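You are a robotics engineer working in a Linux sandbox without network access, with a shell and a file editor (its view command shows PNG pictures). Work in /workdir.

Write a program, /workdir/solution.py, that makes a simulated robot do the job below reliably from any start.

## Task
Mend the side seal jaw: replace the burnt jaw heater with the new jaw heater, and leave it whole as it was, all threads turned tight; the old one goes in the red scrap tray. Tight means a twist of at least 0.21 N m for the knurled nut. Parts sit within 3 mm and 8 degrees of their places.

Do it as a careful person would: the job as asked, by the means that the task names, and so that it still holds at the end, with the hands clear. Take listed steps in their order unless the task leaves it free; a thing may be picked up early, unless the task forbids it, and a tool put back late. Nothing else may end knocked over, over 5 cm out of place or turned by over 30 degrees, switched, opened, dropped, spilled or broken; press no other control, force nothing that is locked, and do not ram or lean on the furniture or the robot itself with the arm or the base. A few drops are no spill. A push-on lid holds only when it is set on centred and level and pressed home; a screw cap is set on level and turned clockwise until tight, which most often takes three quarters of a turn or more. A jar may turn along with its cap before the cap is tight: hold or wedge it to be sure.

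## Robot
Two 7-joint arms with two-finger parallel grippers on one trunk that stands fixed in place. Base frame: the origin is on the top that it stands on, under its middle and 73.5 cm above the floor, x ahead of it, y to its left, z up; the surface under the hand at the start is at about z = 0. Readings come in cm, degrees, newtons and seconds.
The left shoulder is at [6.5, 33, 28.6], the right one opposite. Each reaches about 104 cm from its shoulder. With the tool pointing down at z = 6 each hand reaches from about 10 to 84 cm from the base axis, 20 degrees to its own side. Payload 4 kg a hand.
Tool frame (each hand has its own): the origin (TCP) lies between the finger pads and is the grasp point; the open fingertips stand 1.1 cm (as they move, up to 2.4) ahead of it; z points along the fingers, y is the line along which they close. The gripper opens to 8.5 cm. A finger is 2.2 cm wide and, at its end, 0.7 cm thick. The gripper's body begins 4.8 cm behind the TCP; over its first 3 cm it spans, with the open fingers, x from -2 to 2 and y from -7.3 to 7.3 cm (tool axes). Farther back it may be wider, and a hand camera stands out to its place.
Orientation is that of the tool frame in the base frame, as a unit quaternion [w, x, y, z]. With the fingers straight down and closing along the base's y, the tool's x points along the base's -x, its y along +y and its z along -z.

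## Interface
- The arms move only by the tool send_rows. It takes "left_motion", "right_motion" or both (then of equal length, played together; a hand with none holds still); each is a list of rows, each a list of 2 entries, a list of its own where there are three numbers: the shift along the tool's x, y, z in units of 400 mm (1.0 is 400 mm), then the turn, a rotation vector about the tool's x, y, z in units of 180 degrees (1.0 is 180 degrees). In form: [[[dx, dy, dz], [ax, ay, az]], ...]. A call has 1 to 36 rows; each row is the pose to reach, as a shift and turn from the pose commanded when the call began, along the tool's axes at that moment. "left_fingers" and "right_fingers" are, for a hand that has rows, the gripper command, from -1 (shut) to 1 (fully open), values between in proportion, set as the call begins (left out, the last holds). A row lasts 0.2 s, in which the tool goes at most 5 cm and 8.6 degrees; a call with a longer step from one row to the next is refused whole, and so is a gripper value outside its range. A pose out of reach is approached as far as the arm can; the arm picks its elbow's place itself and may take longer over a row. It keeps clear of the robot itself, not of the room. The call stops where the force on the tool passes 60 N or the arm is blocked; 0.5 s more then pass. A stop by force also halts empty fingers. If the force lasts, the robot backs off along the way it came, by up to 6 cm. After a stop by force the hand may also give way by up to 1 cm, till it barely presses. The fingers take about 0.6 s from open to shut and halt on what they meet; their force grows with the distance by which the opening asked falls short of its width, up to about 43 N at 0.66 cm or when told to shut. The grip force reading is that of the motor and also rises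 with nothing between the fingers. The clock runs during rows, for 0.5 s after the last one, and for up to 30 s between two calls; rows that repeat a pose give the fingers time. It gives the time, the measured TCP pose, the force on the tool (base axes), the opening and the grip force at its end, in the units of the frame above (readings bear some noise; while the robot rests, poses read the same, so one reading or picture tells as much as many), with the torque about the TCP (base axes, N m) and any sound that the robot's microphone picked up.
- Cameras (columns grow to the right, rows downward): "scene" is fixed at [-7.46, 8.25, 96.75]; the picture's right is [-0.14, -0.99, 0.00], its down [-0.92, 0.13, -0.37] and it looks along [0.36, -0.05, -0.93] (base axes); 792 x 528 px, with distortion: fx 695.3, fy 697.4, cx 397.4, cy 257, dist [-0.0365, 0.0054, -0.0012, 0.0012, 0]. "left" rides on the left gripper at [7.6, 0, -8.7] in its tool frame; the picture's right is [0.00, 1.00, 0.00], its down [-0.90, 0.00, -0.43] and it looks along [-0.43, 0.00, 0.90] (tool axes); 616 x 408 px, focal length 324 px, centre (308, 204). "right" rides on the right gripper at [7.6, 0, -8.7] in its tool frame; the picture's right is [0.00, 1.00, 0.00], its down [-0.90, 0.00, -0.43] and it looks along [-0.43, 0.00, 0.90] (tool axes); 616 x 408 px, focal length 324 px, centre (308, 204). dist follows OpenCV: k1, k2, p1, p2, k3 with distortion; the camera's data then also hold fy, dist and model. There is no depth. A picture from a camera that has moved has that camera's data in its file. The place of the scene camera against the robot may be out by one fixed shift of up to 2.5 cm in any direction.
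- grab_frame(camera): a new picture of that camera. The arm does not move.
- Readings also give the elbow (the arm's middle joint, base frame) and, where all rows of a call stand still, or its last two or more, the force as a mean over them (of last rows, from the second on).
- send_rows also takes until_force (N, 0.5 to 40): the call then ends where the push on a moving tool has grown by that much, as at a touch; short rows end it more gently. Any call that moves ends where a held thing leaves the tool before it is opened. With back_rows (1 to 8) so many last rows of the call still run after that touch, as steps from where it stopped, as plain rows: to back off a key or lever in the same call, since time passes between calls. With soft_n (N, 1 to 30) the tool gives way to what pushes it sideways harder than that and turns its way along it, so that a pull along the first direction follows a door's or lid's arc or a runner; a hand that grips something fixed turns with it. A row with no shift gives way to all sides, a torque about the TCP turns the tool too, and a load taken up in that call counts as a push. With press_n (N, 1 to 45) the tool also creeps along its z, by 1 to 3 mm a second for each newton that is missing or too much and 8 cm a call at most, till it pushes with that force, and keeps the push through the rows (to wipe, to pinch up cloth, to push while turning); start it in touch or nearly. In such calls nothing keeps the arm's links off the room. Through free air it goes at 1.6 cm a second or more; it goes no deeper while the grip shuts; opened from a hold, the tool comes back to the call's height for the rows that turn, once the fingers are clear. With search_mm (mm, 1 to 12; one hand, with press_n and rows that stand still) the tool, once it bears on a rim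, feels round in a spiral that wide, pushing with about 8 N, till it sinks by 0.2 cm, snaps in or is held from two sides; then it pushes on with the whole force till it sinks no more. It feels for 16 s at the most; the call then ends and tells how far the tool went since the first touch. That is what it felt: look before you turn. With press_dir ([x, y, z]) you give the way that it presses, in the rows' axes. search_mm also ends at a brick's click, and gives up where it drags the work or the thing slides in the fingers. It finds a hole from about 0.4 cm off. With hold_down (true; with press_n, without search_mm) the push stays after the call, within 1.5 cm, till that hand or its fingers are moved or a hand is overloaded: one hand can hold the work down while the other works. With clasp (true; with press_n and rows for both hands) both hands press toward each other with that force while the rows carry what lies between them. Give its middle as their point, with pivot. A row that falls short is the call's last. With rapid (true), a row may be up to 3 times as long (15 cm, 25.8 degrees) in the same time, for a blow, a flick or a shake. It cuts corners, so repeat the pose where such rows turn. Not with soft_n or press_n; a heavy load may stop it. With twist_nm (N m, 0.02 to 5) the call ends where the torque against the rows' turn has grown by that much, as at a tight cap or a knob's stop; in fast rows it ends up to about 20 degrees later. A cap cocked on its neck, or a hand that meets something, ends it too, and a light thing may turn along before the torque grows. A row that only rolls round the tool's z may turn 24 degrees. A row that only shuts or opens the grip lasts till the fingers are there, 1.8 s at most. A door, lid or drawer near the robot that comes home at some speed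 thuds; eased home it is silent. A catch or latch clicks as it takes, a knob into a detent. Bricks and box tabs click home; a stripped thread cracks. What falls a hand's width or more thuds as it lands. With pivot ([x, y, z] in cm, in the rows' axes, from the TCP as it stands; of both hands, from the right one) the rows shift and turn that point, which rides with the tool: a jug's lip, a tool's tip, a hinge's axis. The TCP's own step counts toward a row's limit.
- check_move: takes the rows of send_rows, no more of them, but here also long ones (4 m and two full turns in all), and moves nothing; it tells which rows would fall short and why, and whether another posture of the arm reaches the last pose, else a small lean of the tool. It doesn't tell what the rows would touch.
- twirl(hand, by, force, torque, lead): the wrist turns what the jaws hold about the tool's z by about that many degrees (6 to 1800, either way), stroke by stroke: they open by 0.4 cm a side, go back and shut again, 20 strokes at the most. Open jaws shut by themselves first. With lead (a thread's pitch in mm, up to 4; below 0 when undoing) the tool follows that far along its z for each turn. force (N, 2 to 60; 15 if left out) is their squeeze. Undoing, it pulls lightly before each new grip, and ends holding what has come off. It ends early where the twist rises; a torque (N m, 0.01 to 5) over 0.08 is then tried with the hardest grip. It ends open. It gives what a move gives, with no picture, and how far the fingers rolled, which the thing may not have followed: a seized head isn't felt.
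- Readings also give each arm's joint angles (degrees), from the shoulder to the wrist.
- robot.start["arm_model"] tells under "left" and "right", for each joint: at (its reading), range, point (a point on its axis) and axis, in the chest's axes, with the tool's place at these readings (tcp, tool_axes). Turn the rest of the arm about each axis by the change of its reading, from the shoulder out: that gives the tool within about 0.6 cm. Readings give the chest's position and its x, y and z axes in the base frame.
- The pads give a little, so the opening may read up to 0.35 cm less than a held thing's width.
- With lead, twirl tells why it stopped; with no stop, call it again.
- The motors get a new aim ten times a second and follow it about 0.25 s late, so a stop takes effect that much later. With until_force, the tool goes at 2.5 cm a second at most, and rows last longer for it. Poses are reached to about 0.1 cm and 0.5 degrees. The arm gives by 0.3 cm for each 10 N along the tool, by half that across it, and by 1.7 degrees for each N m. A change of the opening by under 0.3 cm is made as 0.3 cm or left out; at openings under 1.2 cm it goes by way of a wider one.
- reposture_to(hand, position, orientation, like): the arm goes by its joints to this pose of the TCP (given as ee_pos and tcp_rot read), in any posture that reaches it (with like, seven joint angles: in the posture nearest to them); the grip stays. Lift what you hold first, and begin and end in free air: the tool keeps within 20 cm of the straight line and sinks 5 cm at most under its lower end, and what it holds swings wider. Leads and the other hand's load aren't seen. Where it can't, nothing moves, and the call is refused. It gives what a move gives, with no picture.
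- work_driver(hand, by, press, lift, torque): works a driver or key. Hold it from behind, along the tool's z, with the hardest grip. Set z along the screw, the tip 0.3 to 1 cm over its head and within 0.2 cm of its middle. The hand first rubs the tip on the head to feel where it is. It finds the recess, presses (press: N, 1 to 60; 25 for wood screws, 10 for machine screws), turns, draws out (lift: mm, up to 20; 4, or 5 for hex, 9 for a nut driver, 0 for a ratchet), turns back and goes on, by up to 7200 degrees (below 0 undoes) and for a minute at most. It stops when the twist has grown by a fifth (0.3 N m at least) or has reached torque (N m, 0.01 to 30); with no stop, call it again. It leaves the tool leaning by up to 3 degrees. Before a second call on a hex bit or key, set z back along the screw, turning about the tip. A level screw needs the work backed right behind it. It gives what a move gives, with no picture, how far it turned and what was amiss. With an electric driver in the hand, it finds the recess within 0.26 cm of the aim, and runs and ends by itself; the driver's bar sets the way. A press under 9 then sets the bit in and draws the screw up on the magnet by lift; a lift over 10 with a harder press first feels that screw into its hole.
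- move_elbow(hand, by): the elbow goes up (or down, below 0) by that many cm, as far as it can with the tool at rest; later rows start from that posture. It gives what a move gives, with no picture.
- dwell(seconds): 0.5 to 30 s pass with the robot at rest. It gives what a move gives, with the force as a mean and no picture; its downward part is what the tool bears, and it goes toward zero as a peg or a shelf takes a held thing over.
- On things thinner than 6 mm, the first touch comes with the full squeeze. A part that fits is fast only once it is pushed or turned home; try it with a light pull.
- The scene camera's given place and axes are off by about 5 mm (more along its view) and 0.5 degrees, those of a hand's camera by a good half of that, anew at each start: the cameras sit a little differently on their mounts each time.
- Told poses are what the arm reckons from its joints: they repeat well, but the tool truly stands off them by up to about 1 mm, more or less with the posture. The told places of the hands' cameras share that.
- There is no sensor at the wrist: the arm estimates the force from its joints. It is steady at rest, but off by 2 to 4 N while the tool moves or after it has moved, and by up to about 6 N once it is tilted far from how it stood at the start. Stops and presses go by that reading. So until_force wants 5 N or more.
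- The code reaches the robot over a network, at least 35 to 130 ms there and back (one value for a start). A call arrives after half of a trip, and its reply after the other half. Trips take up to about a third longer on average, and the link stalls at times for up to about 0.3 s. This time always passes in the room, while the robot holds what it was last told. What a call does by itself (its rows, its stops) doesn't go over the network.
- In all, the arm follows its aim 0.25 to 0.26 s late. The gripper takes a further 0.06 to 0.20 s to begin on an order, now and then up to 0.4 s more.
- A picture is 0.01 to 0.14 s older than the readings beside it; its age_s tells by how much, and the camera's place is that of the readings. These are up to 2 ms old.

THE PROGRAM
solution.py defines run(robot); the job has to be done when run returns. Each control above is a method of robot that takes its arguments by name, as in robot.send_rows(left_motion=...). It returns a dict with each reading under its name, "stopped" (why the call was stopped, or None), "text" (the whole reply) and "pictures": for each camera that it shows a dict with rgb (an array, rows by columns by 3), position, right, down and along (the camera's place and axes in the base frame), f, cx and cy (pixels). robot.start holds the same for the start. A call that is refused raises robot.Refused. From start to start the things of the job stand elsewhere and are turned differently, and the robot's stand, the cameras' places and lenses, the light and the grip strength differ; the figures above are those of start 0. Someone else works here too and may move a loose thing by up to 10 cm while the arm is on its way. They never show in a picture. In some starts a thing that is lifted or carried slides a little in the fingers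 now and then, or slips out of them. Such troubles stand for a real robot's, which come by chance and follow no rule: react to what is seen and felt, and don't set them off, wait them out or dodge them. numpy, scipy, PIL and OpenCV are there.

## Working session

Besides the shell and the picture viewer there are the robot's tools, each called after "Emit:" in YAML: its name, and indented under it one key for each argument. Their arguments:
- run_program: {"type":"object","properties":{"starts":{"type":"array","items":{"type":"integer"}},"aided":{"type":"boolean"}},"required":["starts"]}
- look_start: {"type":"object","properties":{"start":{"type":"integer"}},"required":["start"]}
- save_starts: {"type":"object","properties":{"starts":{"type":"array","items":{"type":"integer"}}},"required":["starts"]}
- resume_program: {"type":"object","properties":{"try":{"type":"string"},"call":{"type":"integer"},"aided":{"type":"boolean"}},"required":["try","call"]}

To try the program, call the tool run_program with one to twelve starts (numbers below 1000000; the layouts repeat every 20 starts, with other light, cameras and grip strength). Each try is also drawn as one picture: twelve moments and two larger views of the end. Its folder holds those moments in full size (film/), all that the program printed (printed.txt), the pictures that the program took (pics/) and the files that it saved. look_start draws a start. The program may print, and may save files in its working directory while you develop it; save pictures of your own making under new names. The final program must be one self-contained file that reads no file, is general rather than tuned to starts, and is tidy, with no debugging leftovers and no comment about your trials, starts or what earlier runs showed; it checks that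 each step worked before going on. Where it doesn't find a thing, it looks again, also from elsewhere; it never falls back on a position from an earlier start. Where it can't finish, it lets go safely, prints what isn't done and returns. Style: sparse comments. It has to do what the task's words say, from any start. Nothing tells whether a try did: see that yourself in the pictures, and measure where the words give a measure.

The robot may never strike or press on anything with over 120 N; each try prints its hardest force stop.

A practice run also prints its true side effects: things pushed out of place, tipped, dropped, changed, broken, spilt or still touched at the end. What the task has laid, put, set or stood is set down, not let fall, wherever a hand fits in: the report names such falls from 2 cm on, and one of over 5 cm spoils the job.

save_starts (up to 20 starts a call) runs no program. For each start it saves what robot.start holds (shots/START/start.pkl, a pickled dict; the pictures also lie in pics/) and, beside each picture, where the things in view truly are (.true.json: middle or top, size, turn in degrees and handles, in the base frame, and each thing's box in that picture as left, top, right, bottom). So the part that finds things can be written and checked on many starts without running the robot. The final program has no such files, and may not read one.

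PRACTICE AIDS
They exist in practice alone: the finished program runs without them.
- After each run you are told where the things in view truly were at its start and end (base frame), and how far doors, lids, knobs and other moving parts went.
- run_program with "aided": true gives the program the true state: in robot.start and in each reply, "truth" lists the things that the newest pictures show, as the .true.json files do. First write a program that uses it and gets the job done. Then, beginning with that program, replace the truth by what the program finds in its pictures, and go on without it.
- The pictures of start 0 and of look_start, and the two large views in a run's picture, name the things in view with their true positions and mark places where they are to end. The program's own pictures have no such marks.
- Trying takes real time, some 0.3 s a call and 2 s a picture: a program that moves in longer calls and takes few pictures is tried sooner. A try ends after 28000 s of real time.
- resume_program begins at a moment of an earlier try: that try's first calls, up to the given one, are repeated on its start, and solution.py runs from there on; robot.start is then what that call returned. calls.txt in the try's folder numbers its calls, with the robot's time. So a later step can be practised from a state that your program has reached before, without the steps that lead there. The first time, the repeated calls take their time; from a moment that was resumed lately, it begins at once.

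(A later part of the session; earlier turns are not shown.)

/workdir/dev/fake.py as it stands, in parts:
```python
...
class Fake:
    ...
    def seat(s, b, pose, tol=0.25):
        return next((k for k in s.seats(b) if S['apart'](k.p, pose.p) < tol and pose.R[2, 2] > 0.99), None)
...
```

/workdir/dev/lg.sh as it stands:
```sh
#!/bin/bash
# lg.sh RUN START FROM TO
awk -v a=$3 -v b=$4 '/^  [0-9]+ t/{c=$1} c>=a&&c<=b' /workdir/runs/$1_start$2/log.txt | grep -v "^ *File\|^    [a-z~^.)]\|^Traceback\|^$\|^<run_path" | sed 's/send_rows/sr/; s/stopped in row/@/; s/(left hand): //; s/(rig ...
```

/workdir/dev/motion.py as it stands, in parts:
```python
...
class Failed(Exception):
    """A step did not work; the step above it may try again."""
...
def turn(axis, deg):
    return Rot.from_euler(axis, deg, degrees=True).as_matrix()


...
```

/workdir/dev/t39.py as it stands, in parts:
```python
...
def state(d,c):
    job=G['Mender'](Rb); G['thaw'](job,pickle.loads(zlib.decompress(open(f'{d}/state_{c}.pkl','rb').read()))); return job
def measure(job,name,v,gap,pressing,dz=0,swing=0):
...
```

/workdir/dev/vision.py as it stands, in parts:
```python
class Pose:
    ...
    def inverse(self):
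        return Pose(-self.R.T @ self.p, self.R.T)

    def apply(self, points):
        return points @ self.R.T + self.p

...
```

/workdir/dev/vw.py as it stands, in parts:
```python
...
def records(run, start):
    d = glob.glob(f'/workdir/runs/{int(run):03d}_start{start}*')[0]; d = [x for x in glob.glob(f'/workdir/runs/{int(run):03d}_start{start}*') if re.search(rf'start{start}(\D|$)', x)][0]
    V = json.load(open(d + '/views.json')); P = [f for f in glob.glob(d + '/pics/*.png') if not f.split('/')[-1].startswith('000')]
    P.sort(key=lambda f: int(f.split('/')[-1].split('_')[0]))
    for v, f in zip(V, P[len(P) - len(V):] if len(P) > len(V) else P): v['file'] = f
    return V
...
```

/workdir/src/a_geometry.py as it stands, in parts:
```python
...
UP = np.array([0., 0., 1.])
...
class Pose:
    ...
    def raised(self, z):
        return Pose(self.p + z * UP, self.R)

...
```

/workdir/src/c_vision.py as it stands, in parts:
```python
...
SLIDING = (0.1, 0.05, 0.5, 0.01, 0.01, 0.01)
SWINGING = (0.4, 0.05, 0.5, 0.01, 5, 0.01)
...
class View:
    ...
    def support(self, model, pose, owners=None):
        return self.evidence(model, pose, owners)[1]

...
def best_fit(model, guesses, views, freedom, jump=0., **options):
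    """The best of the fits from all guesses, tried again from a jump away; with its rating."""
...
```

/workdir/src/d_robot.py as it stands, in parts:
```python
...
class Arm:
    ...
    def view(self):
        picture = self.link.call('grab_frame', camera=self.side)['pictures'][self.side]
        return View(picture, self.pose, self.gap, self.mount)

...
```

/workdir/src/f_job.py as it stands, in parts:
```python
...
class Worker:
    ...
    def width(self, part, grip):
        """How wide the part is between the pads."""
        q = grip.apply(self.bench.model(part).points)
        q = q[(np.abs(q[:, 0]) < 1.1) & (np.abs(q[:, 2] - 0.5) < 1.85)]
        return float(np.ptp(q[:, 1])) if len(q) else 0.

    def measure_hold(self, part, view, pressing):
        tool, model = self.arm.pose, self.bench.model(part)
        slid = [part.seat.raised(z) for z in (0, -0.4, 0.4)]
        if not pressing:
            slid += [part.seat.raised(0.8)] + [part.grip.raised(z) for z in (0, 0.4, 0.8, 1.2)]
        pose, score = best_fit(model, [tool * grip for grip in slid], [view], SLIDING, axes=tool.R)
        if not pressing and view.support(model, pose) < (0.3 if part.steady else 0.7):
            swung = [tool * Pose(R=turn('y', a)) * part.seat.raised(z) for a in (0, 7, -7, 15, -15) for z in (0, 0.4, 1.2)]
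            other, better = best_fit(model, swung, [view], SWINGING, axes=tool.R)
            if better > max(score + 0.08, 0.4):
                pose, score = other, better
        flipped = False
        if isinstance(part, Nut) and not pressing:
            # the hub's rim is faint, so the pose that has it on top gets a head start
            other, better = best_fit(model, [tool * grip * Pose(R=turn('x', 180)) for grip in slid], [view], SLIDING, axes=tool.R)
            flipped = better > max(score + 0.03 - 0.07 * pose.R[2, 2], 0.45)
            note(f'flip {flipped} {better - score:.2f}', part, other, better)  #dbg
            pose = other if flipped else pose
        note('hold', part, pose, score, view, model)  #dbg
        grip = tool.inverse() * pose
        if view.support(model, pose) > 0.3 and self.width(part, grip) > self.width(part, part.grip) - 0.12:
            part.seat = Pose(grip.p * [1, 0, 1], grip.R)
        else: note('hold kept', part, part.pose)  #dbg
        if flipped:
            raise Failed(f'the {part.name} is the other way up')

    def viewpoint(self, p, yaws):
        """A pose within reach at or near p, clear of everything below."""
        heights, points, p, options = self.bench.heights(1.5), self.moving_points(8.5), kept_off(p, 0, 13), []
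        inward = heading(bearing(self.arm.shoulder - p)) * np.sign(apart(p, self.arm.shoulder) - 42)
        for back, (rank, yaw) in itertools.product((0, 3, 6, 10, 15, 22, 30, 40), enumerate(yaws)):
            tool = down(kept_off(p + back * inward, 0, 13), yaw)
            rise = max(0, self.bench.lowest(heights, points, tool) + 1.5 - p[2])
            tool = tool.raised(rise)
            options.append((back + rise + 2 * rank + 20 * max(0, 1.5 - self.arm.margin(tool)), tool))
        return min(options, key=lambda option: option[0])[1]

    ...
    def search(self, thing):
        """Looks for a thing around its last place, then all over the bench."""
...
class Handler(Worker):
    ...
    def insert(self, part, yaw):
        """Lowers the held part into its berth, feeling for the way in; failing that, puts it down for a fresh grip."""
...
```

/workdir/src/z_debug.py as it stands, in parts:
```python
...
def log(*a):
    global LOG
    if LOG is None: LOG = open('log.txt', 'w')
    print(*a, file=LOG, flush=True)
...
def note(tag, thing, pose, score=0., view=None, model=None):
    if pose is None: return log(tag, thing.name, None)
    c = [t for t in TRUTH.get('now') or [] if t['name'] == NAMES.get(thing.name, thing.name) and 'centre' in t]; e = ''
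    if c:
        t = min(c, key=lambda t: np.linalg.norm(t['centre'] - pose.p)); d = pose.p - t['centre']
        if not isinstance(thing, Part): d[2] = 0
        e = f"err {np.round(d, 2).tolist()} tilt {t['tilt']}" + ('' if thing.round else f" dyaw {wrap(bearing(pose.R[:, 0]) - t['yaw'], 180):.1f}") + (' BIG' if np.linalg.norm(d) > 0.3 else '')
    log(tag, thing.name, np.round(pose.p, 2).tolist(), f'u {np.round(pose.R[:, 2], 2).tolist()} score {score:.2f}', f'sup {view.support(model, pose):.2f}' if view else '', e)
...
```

Emit:
run_program:
  starts: [55,58,61,64,67,70,73,76]
  aided: true

```text
start 55: the program ran to its end; ended at 1027 s after 454 calls; force stops 0; side effects: none; picture: runs/031_start55/film.png
truly, at the start (base frame, cm): side seal jaw middle [33.4, 0.2, 7.2], turned -168.0 degrees; jaw heater middle [47.0, -16.3, 5.0], turned -107.0 degrees; jaw heater middle [31.4, -0.2, 7.2], turned -168.0 degrees; heat probe middle [33.4, 0.2, 7.9], turned -168.0 degrees; terminal bar middle [33.4, 0.2, 11.8], turned -168.0 degrees; heat guard middle [33.4, 0.2, 11.5], turned -168.0 degrees; knurled nut middle [37.9, 1.2, 13.7], turned -168.0 degrees; knurled nut middle [28.9, -0.8, 13.7], turned -168.0 degrees; burnt jaw heater middle [35.5, 0.6, 7.2], turned -168.0 degrees; red scrap tray top [30.5, -27.0, 0.4], turned -90.0 degrees; scrap tray middle [30.5, -27.0, 2.5], turned -90.0 degrees; heater holder middle [45.0, -22.8, 1.7], turned -107.0 degrees; leaflet middle [63.0, -5.0, 13.3], turned -94.0 degrees
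truly, at the end (base frame, cm): side seal jaw middle [33.4, 0.2, 7.2], turned -168.0 degrees; jaw heater middle [35.4, 0.6, 7.2], turned 18.0 degrees; jaw heater middle [31.4, -0.3, 7.2], turned -168.0 degrees; terminal bar middle [33.5, 0.2, 11.7], turned -168.0 degrees; heat guard middle [33.5, 0.1, 11.5], turned -168.0 degrees; knurled nut middle [37.9, 1.2, 13.7], turned -165.0 degrees; knurled nut middle [28.9, -0.8, 13.7], turned -23.0 degrees; burnt jaw heater middle [30.5, -28.9, 1.1], turned 44.0 degrees; red scrap tray top [30.5, -27.0, 0.4], turned -90.0 degrees; leaflet middle [63.0, -5.0, 13.3], turned -94.0 degrees; heater holder middle [45.0, -22.8, 1.7], turned -107.0 degrees; scrap tray middle [30.5, -27.0, 2.5], turned -90.0 degrees
the new heater does not go in; trying again
the terminal bar is not between the fingers; trying again
the second nut does not go in; trying again
The heater is replaced and both nuts are tight.

start 58: the program ran to its end; ended at 1060 s after 474 calls; force stops 0; side effects: none; picture: runs/031_start58/film.png
truly, at the start (base frame, cm): side seal jaw middle [30.6, 30.0, 7.2], turned -47.0 degrees; jaw heater middle [46.7, -1.5, 5.0], turned -93.0 degrees; jaw heater middle [32.0, 28.5, 7.2], turned -47.0 degrees; heat probe middle [30.6, 30.0, 7.9], turned -47.0 degrees; terminal bar middle [30.6, 30.0, 11.8], turned -47.0 degrees; heat guard middle [30.6, 30.0, 11.5], turned -47.0 degrees; knurled nut middle [27.4, 33.4, 13.7], turned -47.0 degrees; knurled nut middle [33.7, 26.6, 13.7], turned -47.0 degrees; burnt jaw heater middle [29.1, 31.5, 7.2], turned -47.0 degrees; red scrap tray top [33.1, 0.2, 0.4], turned 75.0 degrees; scrap tray middle [33.1, 0.2, 2.5], turned 75.0 degrees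; heater holder middle [46.3, -8.2, 1.7], turned -93.0 degrees; leaflet middle [59.8, 24.9, 13.3], turned -84.0 degrees
truly, at the end (base frame, cm): side seal jaw middle [30.6, 30.1, 7.2], turned -47.0 degrees; jaw heater middle [29.1, 31.6, 7.2], turned 153.0 degrees; jaw heater middle [32.0, 28.5, 7.2], turned -47.0 degrees; heat probe middle [30.6, 30.1, 7.9], turned -47.0 degrees; terminal bar middle [30.6, 30.1, 11.7], turned -47.0 degrees; heat guard middle [30.6, 30.0, 11.5], turned -47.0 degrees; knurled nut middle [27.4, 33.4, 13.7], turned 154.0 degrees; knurled nut middle [33.7, 26.7, 13.7], turned 109.0 degrees; burnt jaw heater middle [33.1, 0.3, 1.1], turned 162.0 degrees; red scrap tray top [33.1, 0.0, 0.4], turned 76.0 degrees; leaflet middle [59.8, 24.9, 13.3], turned -84.0 degrees; scrap tray middle [33.1, 0.0, 2.5], turned 76.0 degrees
the burnt heater slipped out of the fingers; trying again
the new heater does not go in; trying again
the fingers met something above the terminal bar; trying again
the terminal bar slipped out of the fingers; trying again
the second nut does not go in; trying again
The heater is replaced and both nuts are tight.

start 61: the program ran to its end; ended at 1029 s after 419 calls; force stops 0; side effects: none; picture: runs/031_start61/film.png
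truly, at the start (base frame, cm): side seal jaw middle [40.8, 9.5, 7.2], turned -115.0 degrees; jaw heater middle [51.0, -6.6, 5.0], turned -119.0 degrees; jaw heater middle [39.9, 7.6, 7.2], turned -115.0 degrees; heat probe middle [40.8, 9.5, 7.9], turned -115.0 degrees; terminal bar middle [40.8, 9.5, 11.8], turned -115.0 degrees; heat guard middle [40.8, 9.5, 11.5], turned -115.0 degrees; knurled nut middle [42.8, 13.6, 13.7], turned -115.0 degrees; knurled nut middle [38.9, 5.3, 13.7], turned -115.0 degrees; burnt jaw heater middle [41.7, 11.4, 7.2], turned -115.0 degrees; heater holder middle [47.8, -12.5, 1.7], turned -119.0 degrees; scrap tray middle [30.5, -17.0, 2.5], turned -90.0 degrees; leaflet middle [66.3, 9.5, 13.3], turned -89.0 degrees
truly, at the end (base frame, cm): side seal jaw middle [40.8, 9.5, 7.2], turned -115.0 degrees; jaw heater middle [41.7, 11.3, 7.2], turned 57.0 degrees; jaw heater middle [39.9, 7.6, 7.2], turned -115.0 degrees; heat probe middle [40.8, 9.5, 7.9], turned -115.0 degrees; terminal bar middle [40.7, 9.4, 11.7], turned -115.0 degrees; heat guard middle [40.9, 9.5, 11.5], turned -115.0 degrees; knurled nut middle [42.8, 13.6, 13.7], turned -123.0 degrees; knurled nut middle [38.9, 5.3, 13.7], turned -36.0 degrees; burnt jaw heater middle [30.5, -19.0, 1.1], turned -112.0 degrees; red scrap tray top [30.5, -17.0, 0.4], turned -90.0 degrees; leaflet middle [66.3, 9.5, 13.3], turned -89.0 degrees; heater holder middle [47.8, -12.5, 1.7], turned -119.0 degrees; scrap tray middle [30.5, -17.0, 2.5], turned -90.0 degrees
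the new heater does not go in; trying again
the heat guard does not go in; trying again
The heater is replaced and both nuts are tight.

start 64: the program ran to its end; ended at 1015 s after 439 calls; force stops 0; side effects: none; picture: runs/031_start64/film.png
truly, at the start (base frame, cm): side seal jaw middle [33.8, 5.5, 7.2], turned -54.0 degrees; jaw heater middle [41.1, -12.5, 5.0], turned -61.0 degrees; jaw heater middle [35.1, 3.8, 7.2], turned -54.0 degrees; heat probe middle [33.8, 5.5, 7.9], turned -54.0 degrees; terminal bar middle [33.8, 5.5, 11.8], turned -54.0 degrees; heat guard middle [33.8, 5.5, 11.5], turned -54.0 degrees; knurled nut middle [31.2, 9.2, 13.7], turned -54.0 degrees; knurled nut middle [36.5, 1.8, 13.7], turned -54.0 degrees; burnt jaw heater middle [32.6, 7.2, 7.2], turned -54.0 degrees; red scrap tray top [30.5, -27.0, 0.4], turned -90.0 degrees; heater holder middle [44.3, -18.4, 1.7], turned -61.0 degrees; scrap tray middle [30.5, -27.0, 2.5], turned -90.0 degrees
truly, at the end (base frame, cm): side seal jaw middle [33.9, 5.5, 7.2], turned -54.0 degrees; jaw heater middle [32.6, 7.2, 7.2], turned -59.0 degrees; jaw heater middle [35.1, 3.8, 7.2], turned -54.0 degrees; heat probe middle [33.9, 5.5, 7.9], turned -54.0 degrees; terminal bar middle [33.8, 5.5, 11.7], turned -55.0 degrees; heat guard middle [34.0, 5.5, 11.5], turned -54.0 degrees; knurled nut middle [31.2, 9.3, 13.7], turned -53.0 degrees; knurled nut middle [36.6, 1.8, 13.7], turned 78.0 degrees; burnt jaw heater middle [30.6, -29.1, 1.1], turned -98.0 degrees; red scrap tray top [30.5, -27.0, 0.4], turned -90.0 degrees; leaflet middle [65.8, 2.4, 13.3], turned -91.0 degrees; heater holder middle [44.3, -18.4, 1.7], turned -61.0 degrees; scrap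 tray middle [30.5, -27.0, 2.5], turned -90.0 degrees
the new heater does not go in; trying again
the fingers met something above the terminal bar; trying again
the second nut does not go in; trying again
The heater is replaced and both nuts are tight.

start 67: the program ran to its end; ended at 1049 s after 443 calls; force stops 0; side effects: none; picture: runs/031_start67/film.png
truly, at the start (base frame, cm): side seal jaw middle [22.2, 19.8, 7.2], turned -29.0 degrees; jaw heater middle [39.8, -10.3, 5.0], turned -79.0 degrees; heat guard middle [22.2, 19.8, 11.5], turned -29.0 degrees; knurled nut middle [18.2, 22.0, 13.7], turned -29.0 degrees; knurled nut middle [26.2, 17.6, 13.7], turned -29.0 degrees; red scrap tray top [25.5, -22.0, 0.4], turned -90.0 degrees; leaflet middle [59.2, 5.8, 13.3], turned -89.0 degrees; heater holder middle [41.2, -16.9, 1.7], turned -79.0 degrees; scrap tray middle [25.5, -22.0, 2.5], turned -90.0 degrees
truly, at the end (base frame, cm): side seal jaw middle [22.2, 19.8, 7.2], turned -29.0 degrees; jaw heater middle [20.4, 20.8, 7.2], turned 113.0 degrees; terminal bar middle [22.2, 19.8, 11.7], turned -29.0 degrees; heat guard middle [22.2, 19.7, 11.5], turned -28.0 degrees; knurled nut middle [18.2, 22.0, 13.7], turned 157.0 degrees; knurled nut middle [26.2, 17.6, 13.7], turned 160.0 degrees; burnt jaw heater middle [25.4, -22.5, 1.1], turned 179.0 degrees; red scrap tray top [25.5, -22.0, 0.4], turned -90.0 degrees
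the burnt heater slipped out of the fingers; trying again
the new heater does not go in; trying again
the terminal bar does not go in; trying again
the first nut is not between the fingers; trying again
The heater is replaced and both nuts are tight.

start 70: the program ran to its end; ended at 1006 s after 419 calls; force stops 0; side effects: none; picture: runs/031_start70/film.png
truly, at the start (base frame, cm): side seal jaw middle [28.6, 1.2, 7.2], turned -146.0 degrees; jaw heater middle [43.2, -13.8, 5.0], turned -103.0 degrees; jaw heater middle [26.9, 0.0, 7.2], turned -146.0 degrees; terminal bar middle [28.6, 1.2, 11.8], turned -146.0 degrees; heat guard middle [28.6, 1.2, 11.5], turned -146.0 degrees; knurled nut middle [32.4, 3.8, 13.7], turned -146.0 degrees; knurled nut middle [24.8, -1.4, 13.7], turned -146.0 degrees; burnt jaw heater middle [30.4, 2.4, 7.2], turned -146.0 degrees; leaflet middle [60.0, 6.6, 13.3], turned -93.0 degrees; heater holder middle [41.7, -20.4, 1.7], turned -103.0 degrees; scrap tray middle [25.5, -22.0, 2.5], turned -90.0 degrees
truly, at the end (base frame, cm): side seal jaw middle [28.6, 1.4, 7.2], turned -145.0 degrees; jaw heater middle [30.3, 2.6, 7.2], turned 104.0 degrees; jaw heater middle [26.9, 0.1, 7.2], turned -145.0 degrees; heat probe middle [28.6, 1.3, 7.9], turned -145.0 degrees; terminal bar middle [28.6, 1.4, 11.7], turned -145.0 degrees; heat guard middle [28.7, 1.4, 11.5], turned -145.0 degrees; knurled nut middle [32.4, 4.0, 13.7], turned -176.0 degrees; knurled nut middle [24.8, -1.3, 13.7], turned -60.0 degrees; burnt jaw heater middle [25.5, -22.9, 1.1], turned -12.0 degrees; red scrap tray top [25.5, -22.0, 0.4], turned -90.0 degrees; scrap tray middle [25.5, -22.0, 2.5], turned -90.0 degrees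; leaflet middle [60.0, 6.6, 13.3], turned -93.0 degrees; heater holder middle [41.7, -20.4, 1.7], turned -103.0 degrees
the new heater does not go in; trying again
the terminal bar does not go in; trying again
The heater is replaced and both nuts are tight.

start 73: the program ran to its end; ended at 992 s after 416 calls; force stops 0; side effects: none; picture: runs/031_start73/film.png
truly, at the start (base frame, cm): side seal jaw middle [26.2, 29.3, 7.2], turned -49.0 degrees; jaw heater middle [47.8, -6.7, 5.0], turned -92.0 degrees; jaw heater middle [27.5, 27.7, 7.2], turned -49.0 degrees; heat probe middle [26.2, 29.3, 7.9], turned -49.0 degrees; terminal bar middle [26.2, 29.3, 11.8], turned -49.0 degrees; heat guard middle [26.2, 29.3, 11.5], turned -49.0 degrees; knurled nut middle [23.2, 32.8, 13.7], turned -49.0 degrees; knurled nut middle [29.2, 25.8, 13.7], turned -49.0 degrees; burnt jaw heater middle [24.8, 30.9, 7.2], turned -49.0 degrees; red scrap tray top [28.1, 2.3, 0.4], turned -91.0 degrees; scrap tray middle [28.1, 2.3, 2.5], turned -91.0 degrees; heater holder middle [47.5, -13.5, 1.7], turned -92.0 degrees; leaflet middle [62.7, 26.9, 13.3], turned -88.0 degrees
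truly, at the end (base frame, cm): side seal jaw middle [26.2, 29.3, 7.2], turned -49.0 degrees; jaw heater middle [24.8, 30.9, 7.2], turned 42.0 degrees; jaw heater middle [27.5, 27.7, 7.2], turned -49.0 degrees; heat probe middle [26.2, 29.3, 7.9], turned -49.0 degrees; terminal bar middle [26.2, 29.3, 11.7], turned -49.0 degrees; heat guard middle [26.1, 29.4, 11.5], turned -50.0 degrees; knurled nut middle [23.2, 32.8, 13.7], turned -80.0 degrees; knurled nut middle [29.2, 25.8, 13.7], turned 42.0 degrees; burnt jaw heater middle [28.1, 4.0, 1.1], turned -102.0 degrees; red scrap tray top [28.1, 2.3, 0.4], turned -91.0 degrees; scrap tray middle [28.1, 2.3, 2.5], turned -91.0 degrees; leaflet middle [62.7, 26.9, 13.3], turned -88.0 degrees
the new heater does not go in; trying again
the terminal bar does not go in; trying again
The heater is replaced and both nuts are tight.

start 76: the program ran to its end; ended at 1026 s after 464 calls; force stops 0; side effects: none; picture: runs/031_start76/film.png
truly, at the start (base frame, cm): side seal jaw middle [24.0, 19.0, 7.2], turned -113.0 degrees; jaw heater middle [37.8, 2.0, 5.0], turned -67.0 degrees; jaw heater middle [23.1, 17.1, 7.2], turned -113.0 degrees; terminal bar middle [24.0, 19.0, 11.8], turned -113.0 degrees; heat guard middle [24.0, 19.0, 11.5], turned -113.0 degrees; knurled nut middle [25.8, 23.3, 13.7], turned -113.0 degrees; knurled nut middle [22.2, 14.8, 13.7], turned -113.0 degrees; burnt jaw heater middle [24.8, 21.0, 7.2], turned -113.0 degrees; red scrap tray top [25.5, -12.0, 0.4], turned -90.0 degrees; leaflet middle [59.7, 16.9, 13.3], turned -86.0 degrees; heater holder middle [40.4, -4.3, 1.7], turned -67.0 degrees; scrap tray middle [25.5, -12.0, 2.5], turned -90.0 degrees
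truly, at the end (base frame, cm): side seal jaw middle [23.9, 19.1, 7.2], turned -113.0 degrees; jaw heater middle [24.7, 21.0, 7.2], turned -167.0 degrees; jaw heater middle [23.1, 17.2, 7.2], turned -113.0 degrees; terminal bar middle [23.9, 19.2, 11.7], turned -113.0 degrees; heat guard middle [23.9, 19.2, 11.5], turned -113.0 degrees; knurled nut middle [25.7, 23.3, 13.7], turned -79.0 degrees; knurled nut middle [22.2, 14.8, 13.7], turned -5.0 degrees; red scrap tray top [25.5, -12.0, 0.4], turned -90.0 degrees; heater holder middle [40.4, -4.3, 1.7], turned -67.0 degrees; leaflet middle [59.7, 16.9, 13.3], turned -86.0 degrees; scrap tray middle [25.5, -12.0, 2.5], turned -90.0 degrees
the new heater does not go in; trying again
the first nut did not meet the table; trying again
the first nut does not go in; trying again
The heater is replaced and both nuts are tight.
```

```bash
cd /workdir && for s in 55 58 64 67 76; do echo "== $s"; grep "^OOPS" runs/031_start$s/log.txt; done; grep "burnt" runs/031_start76/log.txt | tail -4 | cut -c1-170; c=$(grep "OOPS the fingers met" runs/031_start64/log.txt | awk '{print $NF}'); dev/lg.sh 031 64 $((c-6)) $((c+12)) | cut -c1-175
```

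```text
== 55
OOPS the new heater does not go in call 214
OOPS the terminal bar is not between the fingers call 238
OOPS the second nut does not go in call 395
== 58
OOPS the burnt heater slipped out of the fingers call 150
OOPS the new heater does not go in call 225
OOPS the fingers met something above the terminal bar call 251
OOPS the terminal bar slipped out of the fingers call 277
OOPS the second nut does not go in call 418
== 64
OOPS the new heater does not go in call 213
OOPS the fingers met something above the terminal bar call 236
OOPS the second nut does not go in call 382
== 67
OOPS the burnt heater slipped out of the fingers call 151
OOPS the new heater does not go in call 228
OOPS the terminal bar does not go in call 287
OOPS the first nut is not between the fingers call 345
== 76
OOPS the new heater does not go in call 212
OOPS the first nut did not meet the table call 309
OOPS the first nut does not go in call 348
hold burnt heater [25.41, -11.7, 13.56] u [0.0, 0.01, 1.0] score 0.62 sup 0.64 err [0.01, 0.0, -0.04] tilt 0
examine burnt heater [25.44, -13.78, 1.2] u [-0.01, 1.0, 0.0] score 0.60 sup 0.79 err [0.04, -0.08, 0.1] tilt 88
leaning burnt heater [25.43, -13.68, 1.04] u [-0.01, 1.0, 0.04] score 0.67 sup 0.77 err [0.03, 0.02, -0.06] tilt 88
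seen 58 True burnt heater [25.44, -13.78, 1.2] u [-0.01, 1.0, 0.0] score 0.60  err [0.04, -0.08, 0.1] tilt 88
  230 t527.8 sr l n2 [33.71, 5.37, 19.92] yp[-234.0, 0.0] g5.56 F[0.8, 0.7, 1.4] J[55, 18, 13, 106, -5, 56, 14]   
  231 t527.8 grab_frame l n [33.71, 5.37, 19.92] yp[-234.0, 0.0] g5.56 F[0.8, 0.7, 1.4] J[55, 18, 13, 106, -5, 56, 14]   view 45
sight jaw [33.75, 5.38, 0.0] u [-0.0, -0.0, 1.0] score 0.89 sup 0.89 err [0.05, -0.02, 0.0] tilt 0 dyaw 0.1
heights [(0.71, np.float64(7.2)), (0.7, np.float64(7.22)), (0.24, np.float64(8.16))] jaw [33.75, 5.38, 0.0] u [-0.0, -0.0, 1.0] score 0.00  err [0.05, -0.02, 0.0] tilt 0 
height 0.00 jaw [33.75, 5.38, 0.0] u [-0.0, -0.0, 1.0] score 0.00  err [0.05, -0.02, 0.0] tilt 0 dyaw 0.1
STEP fit the terminal bar call 231 t 527.8
  232 t530.8 sr l n10 [22.27, -0.25, 9.69] yp[-264.0, -0.0] g5.56 F[2.1, 0.3, 1.4] J[66, 26, 3, 118, -3, 35, 23]   
  233 t531.6 sr l n1 [22.31, -0.14, 9.56] yp[-264.0, -0.0] g5.56 F[1.7, 0.2, 1.6] J[66, 26, 3, 118, -3, 35, 23]   
  234 t531.6 grab_frame l n [22.31, -0.14, 9.56] yp[-264.0, -0.0] g5.56 F[1.7, 0.2, 1.6] J[66, 26, 3, 118, -3, 35, 23]   view 46
sight terminal bar [22.3, -0.18, 0.81] u [0.0, -0.0, 1.0] score 0.98 sup 0.98 err [-0.0, -0.08, 0.01] tilt 0 dyaw 0.2
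  235 t533.4 sr l n3 [22.37, -0.2, 6.13] yp[-264.0, 0.0] g5.08 F[1.4, 0.1, 1.8] J[66, 31, 3, 120, -3, 29, 23]   
  236 t535.6 sr l n8 [22.28, -0.2, 3.68] yp[-264.0, 0.0] g5.08 F[1.2, 1.0, 2.9] J[66, 35, 2, 121, -3, 25, 23] until_force @ 8 touch
OOPS the fingers met something above the terminal bar call 236
  237 t536.4 sr l n1 [22.25, -0.15, 4.68] yp[-264.0, 0.0] g5.08 F[1.2, 0.7, -1.0] J[66, 33, 3, 121, -3, 26, 22]   
  238 t539.5 sr l n12 [22.36, -0.15, 12.83] yp[16.0, -0.0] g8.52 F[1.8, 1.3, -0.1] J[46, 25, -23, 116, 14, 42, 87]   
  239 t539.5 grab_frame l n [22.36, -0.15, 12.83] yp[16.0, -0.0] g8.52 F[1.8, 1.3, -0.1] J[46, 25, -23, 116, 14, 42, 87]   view 47
  240 t543.3 sr l n15 [22.31, -0.19, 12.81] yp[-244.0, 0.0] g8.52 F[1.0, 0.7, 1.1] J[65, 23, 2, 116, -1, 42, 1]   
  241 t543.3 grab_frame l n [22.31, -0.19, 12.81] yp[-244.0, 0.0] g8.52 F[1.0, 0.7, 1.1] J[65, 23, 2, 116, -1, 42, 1]   view 48
  242 t547.1 sr l n15 [22.26, -0.14, 12.8] yp[-144.0, -0.0] g8.52 F[1.0, 1.5, 1.4] J[85, 24, 29, 117, -17, 42, -83]   
  243 t547.1 grab_frame l n [22.26, -0.14, 12.8] yp[-144.0, -0.0] g8.52 F[1.0, 1.5, 1.4] J[85, 24, 29, 117, -17, 42, -83]   view 49
examine terminal bar [19.67, 4.69, 0.8] u [0.0, 0.0, 1.0] score 0.63 sup 0.60 err [0.17, -1.41, 0.0] tilt 0 dyaw 0.1 BIG
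leaning terminal bar [19.48, 6.13, 0.75] u [0.0, -0.01, 1.0] score 0.96 sup 0.98 err [-0.02, 0.03, -0.05] tilt 0 dyaw 0.1
seen 134 True terminal bar [19.48, 6.13, 0.75] u [0.0, -0.01, 1.0] score 0.96  err [-0.02, 0.03, -0.05] tilt 0 dyaw 0.1
  244 t554.0 sr l n17 [19.48, 6.07, 8.43] yp[-263.0, 0.0] g5.04 F[1.6, -0.3, 0.8] J[59, 23, -6, 131, 6, 27, 14]   
  245 t555.0 sr l n2 [19.41, 6.22, 5.91] yp[-263.0, 0.0] g5.04 F[1.0, 0.0, 1.8] J[59, 27, -6, 132, 7, 21, 13]   
  246 t557.0 sr l n7 [19.56, 6.09, 2.55] yp[-263.0, -0.0] g5.04 F[2.2, 0.0, 1.9] J[60, 33, -4, 134, 8, 14, 12] until_force   
  247 t557.0 grab_frame l n [19.56, 6.09, 2.55] yp[-263.0, -0.0] g5.04 F[2.2, 0.0, 1.9] J[60, 33, -4, 134, 8, 14, 12]   view 50
shows terminal bar 0.95 terminal bar [19.53, 6.11, 0.75] u [0.0, -0.01, 1.0] score 0.95 sup 0.95 err [0.03, 0.01, -0.05] tilt 0 dyaw 0.2
  248 t559.1 sr l n1 [19.56, 6.09, 2.54] yp[-263.0, -0.0] g2.8 F[1.9, 0.4, 2.2] J[60, 33, -4, 134, 8, 14, 12]   
```

```bash
cd /workdir && c=$(grep "OOPS the first nut did not meet" runs/031_start76/log.txt | awk '{print $NF}'); dev/lg.sh 031 76 $((c-10)) $((c+8)) | cut -c1-175
```

```text
  299 t641.5 grab_frame r n [26.29, 21.78, 15.64] yp[-39.0, 2.0] g2.76 F[0.9, 0.6, 0.9] J[57, 48, -29, 66, 24, 72, 56]   view 65
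hold first nut [25.46, 22.49, 14.88] u [0.0, 0.01, 1.0] score 0.46 sup 0.44 err [-0.94, 0.79, 0.98] tilt 17 BIG
insert False True 0.58 first nut [25.43, 22.46, 14.88] u [0.0, 0.01, 1.0] score 0.00  err [-0.97, 0.76, 0.98] tilt 17 BIG
  300 t651.0 sr r n5 [25.99, 20.86, 15.61] yp[-39.0, 2.0] g2.76 F[4.1, -0.6, 7.3] J[56, 47, -29, 69, 24, 70, 55] search_mm   
  301 t652.4 sr r n7 [25.99, 20.85, 15.61] yp[-39.0, 2.0] g2.76 F[-0.4, -0.1, -1.1] J[56, 47, -29, 69, 24, 70, 55] until_force @ 4 touch
  302 t652.4 grab_frame r n [25.99, 20.85, 15.61] yp[-39.0, 2.0] g2.76 F[-0.4, -0.1, -1.1] J[56, 47, -29, 69, 24, 70, 55]   view 66
hold first nut [25.11, 21.61, 14.86] u [-0.01, 0.01, 1.0] score 0.55 sup 0.54 err [-0.99, 0.81, 0.96] tilt 16 BIG
insert True True 0.56 first nut [25.09, 21.58, 14.86] u [-0.01, 0.01, 1.0] score 0.00  err [-1.01, 0.78, 0.96] tilt 16 BIG
  303 t653.7 sr r n3 [25.96, 20.82, 17.98] yp[-39.0, 2.0] g2.76 F[-0.6, 3.5, -2.5] J[56, 46, -30, 67, 24, 73, 56]   
  304 t654.5 sr r n1 [25.96, 20.8, 18.66] yp[-39.0, 2.0] g2.76 F[-1.0, 2.7, -3.9] J[56, 45, -30, 67, 23, 74, 56]   
  305 t659.7 sr r n23 [34.37, 18.58, 6.98] yp[-189.0, 1.0] g2.76 F[-0.4, 2.5, 0.3] J[62, 51, 4, 72, -6, 58, -66]   
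  306 t660.7 sr r n2 [34.25, 18.47, 4.59] yp[-189.0, 1.0] g2.76 F[-0.2, 1.5, -0.7] J[62, 53, 4, 73, -6, 55, -66]   
  307 t660.7 grab_frame r n [34.25, 18.47, 4.59] yp[-189.0, 1.0] g2.76 F[-0.2, 1.5, -0.7] J[62, 53, 4, 73, -6, 55, -66]   view 67
flip False -0.18 first nut [35.41, 18.27, 4.38] u [0.0, -0.0, -1.0] score 0.34  err [1.21, -0.13, 1.48] tilt 17 BIG
hold first nut [35.39, 18.27, 3.9] u [-0.0, 0.0, 1.0] score 0.52 sup 0.56 err [1.19, -0.13, 1.0] tilt 17 BIG
  308 t664.3 sr r n20 [34.32, 18.51, 2.75] yp[-189.0, 1.0] g2.76 F[-1.8, 3.0, 0.3] J[62, 54, 4, 73, -6, 53, -66] until_force @ 12 touch
  309 t665.5 sr r n11 [34.32, 18.5, 2.75] yp[-189.0, 1.0] g2.76 F[-2.0, 2.7, 0.7] J[62, 54, 4, 73, -6, 53, -66] until_force @ 3 touch
OOPS the first nut did not meet the table call 309
  310 t667.0 sr r n4 [34.32, 18.57, 7.05] yp[-189.0, 1.0] g2.76 F[-0.8, 0.2, -3.6] J[63, 51, 4, 72, -6, 58, -66]   
  311 t672.1 sr r n23 [26.66, 22.49, 18.65] yp[-39.0, 2.0] g2.76 F[1.1, 1.9, 0.6] J[57, 48, -29, 62, 23, 76, 57]   
  312 t672.9 sr r n1 [26.58, 22.69, 17.88] yp[-39.0, 1.0] g2.76 F[-0.3, 2.1, 0.1] J[57, 48, -29, 62, 23, 76, 57]   
  313 t672.9 grab_frame r n [26.58, 22.69, 17.88] yp[-39.0, 1.0] g2.76 F[-0.3, 2.1, 0.1] J[57, 48, -29, 62, 23, 76, 57]   view 68
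flip False -0.13 first nut [25.69, 23.46, 17.58] u [-0.01, -0.0, -1.0] score 0.34  err [-0.91, 0.76, 1.48] tilt 17 BIG
hold first nut [25.7, 23.46, 17.13] u [0.01, 0.0, 1.0] score 0.47 sup 0.49 err [-0.9, 0.76, 1.03] tilt 17 BIG
sight jaw [23.92, 19.15, -0.0] u [-0.0, 0.0, 1.0] score 0.79 sup 0.74 err [-0.08, 0.05, 0.0] tilt 0 dyaw 0.4
  314 t674.4 sr r n1 [26.61, 22.67, 16.96] yp[-39.0, 1.0] g2.76 F[-0.2, 2.3, -1.6] J[57, 48, -29, 63, 24, 74, 56]   
  315 t676.0 sr r n14 [26.65, 22.68, 16.66] yp[-39.0, 2.0] g2.76 F[0.3, 2.6, -0.5] J[57, 49, -29, 64, 24, 74, 56] until_force @ 5 touch
  316 t676.0 grab_frame r n [26.65, 22.68, 16.66] yp[-39.0, 2.0] g2.76 F[0.3, 2.6, -0.5] J[57, 49, -29, 64, 24, 74, 56]   view 69
hold first nut [25.73, 23.46, 15.95] u [-0.0, -0.0, 1.0] score 0.49 sup 0.49 err [-0.97, 0.86, 1.05] tilt 17 BIG
insert False True 1.65 first nut [25.72, 23.44, 15.95] u [-0.0, -0.0, 1.0] score 0.00  err [-0.98, 0.84, 1.05] tilt 17 BIG
  317 t688.8 sr r n5 [27.02, 21.71, 15.53] yp[-39.0, 2.0] g2.76 F[1.2, 0.6, 2.0] J[56, 49, -29, 66, 24, 72, 57] search_mm @ 5 it sank and bears again, or is held from two
```

```bash
cd /workdir && dev/lg.sh 031 76 272 360 | grep "^hold\|^insert\|search_mm\|OOPS" | sed 's/ J\[[^]]*\]//; s/first nut//' | grep -v "^insert" | cut -c1-130; python3 dev/vw.py 031 76 58,59,60,61,62,64 0.66 3
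```

```text
hold  [25.42, 22.55, 17.12] u [0.0, 0.01, 1.0] score 0.69 sup 0.79 err [-0.08, 0.05, 0.02] tilt 0
hold  [25.41, 22.52, 15.14] u [-0.0, -0.0, 1.0] score 0.61 sup 0.72 err [-0.09, 0.02, -0.06] tilt 0
  281 t623.0 sr r n5 [26.29, 22.05, 16.28] yp[-39.0, 0.0] g2.81 F[0.2, -0.3, 4.2] search_mm   
hold  [26.29, 22.05, 14.71] u [-0.01, -0.01, 1.0] score 0.30 sup 0.26 err [-0.01, 0.05, 0.31] tilt 19 BIG
hold kept  [26.31, 22.05, 14.29] u [-0.01, -0.01, 1.0] score 0.00  err [0.01, 0.05, -0.11] tilt 19
hold  [24.59, 23.21, 18.2] u [0.02, -0.02, 1.0] score 0.55 sup 0.52 err [-0.81, 0.71, 0.9] tilt 20 BIG
hold  [25.39, 22.47, 15.26] u [-0.0, 0.01, 1.0] score 0.49 sup 0.47 err [-0.91, 0.77, 0.86] tilt 18 BIG
  291 t634.2 sr r n5 [26.23, 21.67, 15.63] yp[-39.0, 2.0] g2.76 F[0.6, 0.7, 0.5] search_mm @ 5 it sank and bears again, or is held
hold  [25.38, 22.36, 14.86] u [-0.01, 0.01, 1.0] score 0.49 sup 0.52 err [-0.92, 0.76, 0.96] tilt 17 BIG
hold  [25.52, 22.52, 17.16] u [-0.0, -0.0, 1.0] score 0.51 sup 0.51 err [-0.88, 0.82, 0.96] tilt 18 BIG
hold  [25.46, 22.49, 14.88] u [0.0, 0.01, 1.0] score 0.46 sup 0.44 err [-0.94, 0.79, 0.98] tilt 17 BIG
  300 t651.0 sr r n5 [25.99, 20.86, 15.61] yp[-39.0, 2.0] g2.76 F[4.1, -0.6, 7.3] search_mm   
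hold  [25.11, 21.61, 14.86] u [-0.01, 0.01, 1.0] score 0.55 sup 0.54 err [-0.99, 0.81, 0.96] tilt 16 BIG
hold  [35.39, 18.27, 3.9] u [-0.0, 0.0, 1.0] score 0.52 sup 0.56 err [1.19, -0.13, 1.0] tilt 17 BIG
OOPS the  did not meet the table call 309
hold  [25.7, 23.46, 17.13] u [0.01, 0.0, 1.0] score 0.47 sup 0.49 err [-0.9, 0.76, 1.03] tilt 17 BIG
hold  [25.73, 23.46, 15.95] u [-0.0, -0.0, 1.0] score 0.49 sup 0.49 err [-0.97, 0.86, 1.05] tilt 17 BIG
  317 t688.8 sr r n5 [27.02, 21.71, 15.53] yp[-39.0, 2.0] g2.76 F[1.2, 0.6, 2.0] search_mm @ 5 it sank and bears again, or is held
hold  [26.15, 22.44, 14.79] u [0.0, 0.0, 1.0] score 0.46 sup 0.49 err [-0.95, 0.84, 0.99] tilt 19 BIG
hold  [25.72, 23.34, 17.19] u [-0.0, 0.0, 1.0] score 0.47 sup 0.49 err [-0.88, 0.74, 0.99] tilt 19 BIG
hold  [25.71, 23.46, 15.84] u [-0.01, -0.0, 1.0] score 0.47 sup 0.45 err [-0.89, 0.76, 0.94] tilt 19 BIG
  328 t701.8 sr r n5 [26.59, 22.44, 16.1] yp[-39.0, 1.0] g2.76 F[-0.7, 1.9, 1.4] search_mm @ 5 it sank and bears again, or is held
hold  [25.78, 23.11, 15.26] u [-0.0, -0.01, 1.0] score 0.48 sup 0.46 err [-0.82, 0.71, 0.86] tilt 20 BIG
hold  [25.72, 23.38, 17.08] u [-0.0, 0.0, 1.0] score 0.47 sup 0.47 err [-0.78, 0.68, 0.78] tilt 20 BIG
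hold  [25.72, 23.42, 15.74] u [-0.0, 0.0, 1.0] score 0.45 sup 0.44 err [-0.88, 0.72, 0.84] tilt 20 BIG
  337 t713.7 sr r n5 [26.65, 22.46, 16.08] yp[-39.0, 1.0] g2.76 F[-2.1, 0.8, 0.9] search_mm @ 5 it sank and bears again, or is hel
hold  [25.92, 23.1, 15.07] u [-0.0, -0.01, 1.0] score 0.46 sup 0.45 err [-0.78, 0.7, 0.67] tilt 22 BIG
hold  [37.65, 9.27, 4.14] u [-0.04, 0.1, 0.99] score 0.48 sup 0.44 err [0.45, -1.13, 1.04] tilt 21 BIG
OOPS the  does not go in call 348
hold  [25.65, 23.37, 17.2] u [0.0, 0.0, 1.0] score 0.60 sup 0.70 err [-0.05, 0.07, -0.0] tilt 0
```

View /tmp/m.png

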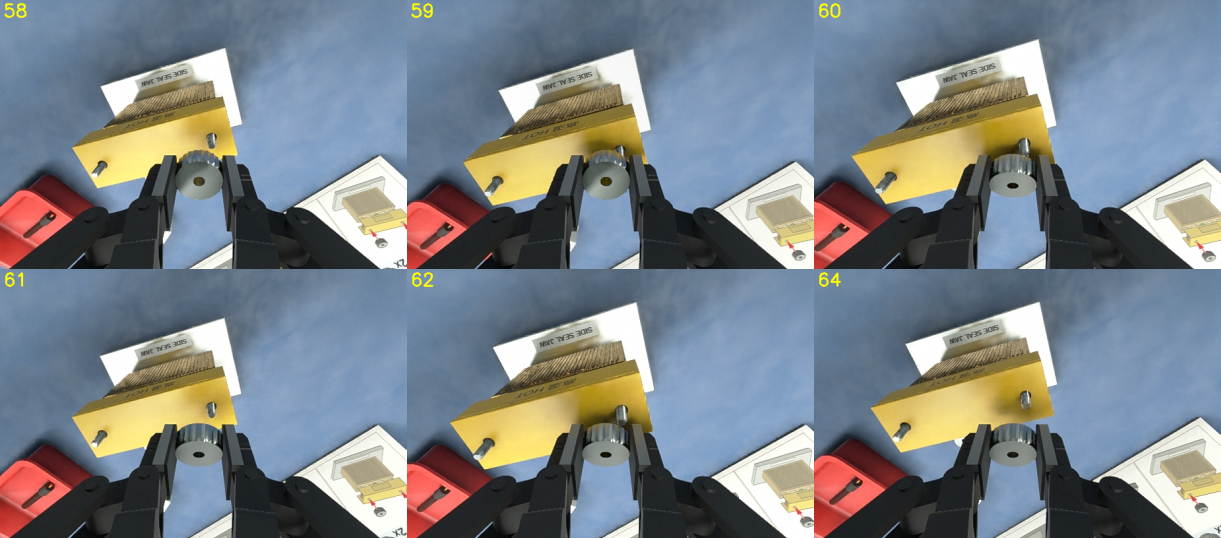

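```bash
cd /workdir && cat > dev/t42.py <<'E'
"""Replays free-air hold measurements after failed insertions."""
import sys,re,glob; sys.path.insert(0,'dev'); import numpy as np, vw
args=sys.argv[1:]; import t39
from t39 import G,Pose,turn,state
from multiprocessing import Pool
def one(a):
    d,k,name,p,e,tilt,c=a; run,st=re.findall(r'\d+',d); r=vw.records(run,st)[k]; v=vw.view(G,r); job=state(d,c)
    true=v.tool.inverse().apply(p-e); lean=np.degrees(np.arccos(min(1,-v.tool.R[2,2])))
    g=t39.measure(job,name,v,r['gap'],False)
    return d[5:].replace('_start','/'),k,name.split()[1],tilt,round(np.degrees(np.arccos(min(1,(v.tool*g).R[2,2])))),np.round(g.p-true,1)[::2].tolist()
A=[]
for d in sorted(glob.glob('runs/025_*')+glob.glob('runs/03[01]_*')):
    L=open(d+'/log.txt').read().splitlines(); failed=False
    for i,l in enumerate(L):
        if l.startswith('STEP') or l.startswith('OOPS'): c=re.search(r'call (\d+)',l)[1]; failed&='meet the table' in l
        if re.search(r' view \d+$',l): k=int(l.split()[-1])
        if l.startswith('insert True'): failed=True
        if failed and l.startswith('hold') and 'err' in l and 'kept' not in l and not any(x.startswith('insert') for x in L[i+1:i+3]):
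            p,u,e=(np.array(eval(x)) for x in re.findall(r'\[[^]]*\]',l)[:3]); A.append((d,k,' '.join(l.split()[1:3]),p,e,int(re.search(r'tilt (\d+)',l)[1]),c))
with Pool() as P: B=P.map(one,A)
for kind in ('heater','nut','bar','guard'):
    C=[b for b in B if b[2]==kind]; print(kind,len(C),'true tilts',sorted(b[3] for b in C))
    for b in C:
        if abs(b[3]-b[4])>3 or max(map(abs,b[5]))>0.3: print('   ',b)
E
python3 dev/t42.py
```

```text
heater 44 true tilts [0, 0, 0, 0, 1, 1, 1, 1, 1, 1, 1, 1, 1, 1, 1, 1, 1, 1, 1, 1, 2, 2, 2, 2, 2, 2, 2, 2, 2, 2, 2, 3, 3, 3, 3, 3, 3, 3, 3, 4, 4, 4, 7, 15]
    ('025/216', 37, 'heater', 15, 7, [0.3, 0.2])
    ('030/46', 40, 'heater', 4, 0, [0.2, 0.2])
    ('031/55', 37, 'heater', 4, 0, [0.1, 0.3])
nut 19 true tilts [0, 0, 0, 1, 1, 1, 1, 1, 2, 2, 11, 13, 17, 17, 18, 19, 20, 20, 21]
    ('031/55', 82, 'nut', 1, 20, [0.9, -0.6])
    ('031/76', 71, 'nut', 19, 3, [0.8, -0.6])
bar 9 true tilts [0, 0, 0, 0, 0, 1, 1, 1, 1]
guard 12 true tilts [0, 0, 0, 0, 0, 0, 0, 0, 0, 0, 0, 1]
```

```bash
cd /workdir && cp -r src old/src_031 && python3 - <<'E'
p='/workdir/src/f_job.py'; s=open(p).read()
a=s.index("    def measure_hold(self"); b=s.index("    def viewpoint(self")
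new='''    def held_fit(self, part, grips, view, freedom):
        """The best of the fits that leave the part between the pads, much where they took it."""
        tool, model, best = self.arm.pose, self.bench.model(part), (part.pose, 0.)
        for guess in grips:
            pose, score = best_fit(model, [tool * guess], [view], freedom, axes=tool.R)
            grip = tool.inverse() * pose
            x, _, z = (grip * part.grip.inverse()).apply(PINCH * UP)
            if score > best[1] and abs(x) < 0.5 and z > PINCH - 0.8 and self.width(part, grip) > self.width(part, part.grip) - 0.12:
                best = pose, score
        return best

    def measure_hold(self, part, view, pressing):
        tool, model = self.arm.pose, self.bench.model(part)
        slid = [part.seat.raised(z) for z in (0, -0.4, 0.4)]
        if not pressing:
            slid += [part.seat.raised(0.8)] + [part.grip.raised(z) for z in (0, 0.4, 0.8, 1.2)]
        pose, score = self.held_fit(part, slid, view, SLIDING)
        if not pressing and view.support(model, pose) < (0.3 if part.steady else 0.7):
            swung = [Pose((PINCH + z) * UP, turn('y', a)) * part.grip.raised(-PINCH) for a in range(-21, 22, 7) for z in (0, 0.4, 1)]
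            other, better = self.held_fit(part, swung, view, SWINGING)
            if better > max(score + 0.08, 0.4):
                pose, score = other, better
        flipped = False
        if isinstance(part, Nut) and not pressing:
            # the hub's rim is faint, so the pose that has it on top gets a head start
            other, better = best_fit(model, [tool * grip * Pose(R=turn('x', 180)) for grip in slid], [view], SLIDING, axes=tool.R)
            flipped = better > max(score + 0.03 - 0.07 * pose.R[2, 2], 0.45)
            note(f'flip {flipped} {better - score:.2f}', part, other, better)  #dbg
            pose = other if flipped else pose
        note('hold', part, pose, score, view, model)  #dbg
        if view.support(model, pose) > 0.3:
            grip = tool.inverse() * pose
            part.seat = Pose(grip.p * [1, 0, 1], grip.R)
        if flipped:
            part.grip = part.seat
            raise Failed(f'the {part.name} is the other way up')

'''
s=s[:a]+new+s[b:]
open(p,'w').write(s)
E
grep -n "1\.75" src/*.py | grep -v z_debug | cut -c1-170; grep -n "^STILL\|^UP" src/*.py
```

```text
src/f_job.py:323:            tool = down(pose.p + hold * axis, yaw, pitch).nudged([offset, 0, 0.5 * abs(np.sin(np.radians(pitch))) - 1.75, 0, 0, 0])
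src/g_mend.py:63:        p = (self.jaw.pose * part.home).p + (part.holds[0] + 1.75) * UP
src/g_mend.py:78:            tool = down(part.pose.p + (part.holds[0] + 1.75) * UP, self.wound_back(part, -150) if nut else self.along_jaw(part))
src/g_mend.py:216:            self.approach(nut, down(nut.pose.p + 1.75 * UP, self.wound_back(nut, 142)), 3.8)
src/a_geometry.py:15:UP = np.array([0., 0., 1.])
src/a_geometry.py:16:STILL = [[0., 0., 0.], [0., 0., 0.]]
```

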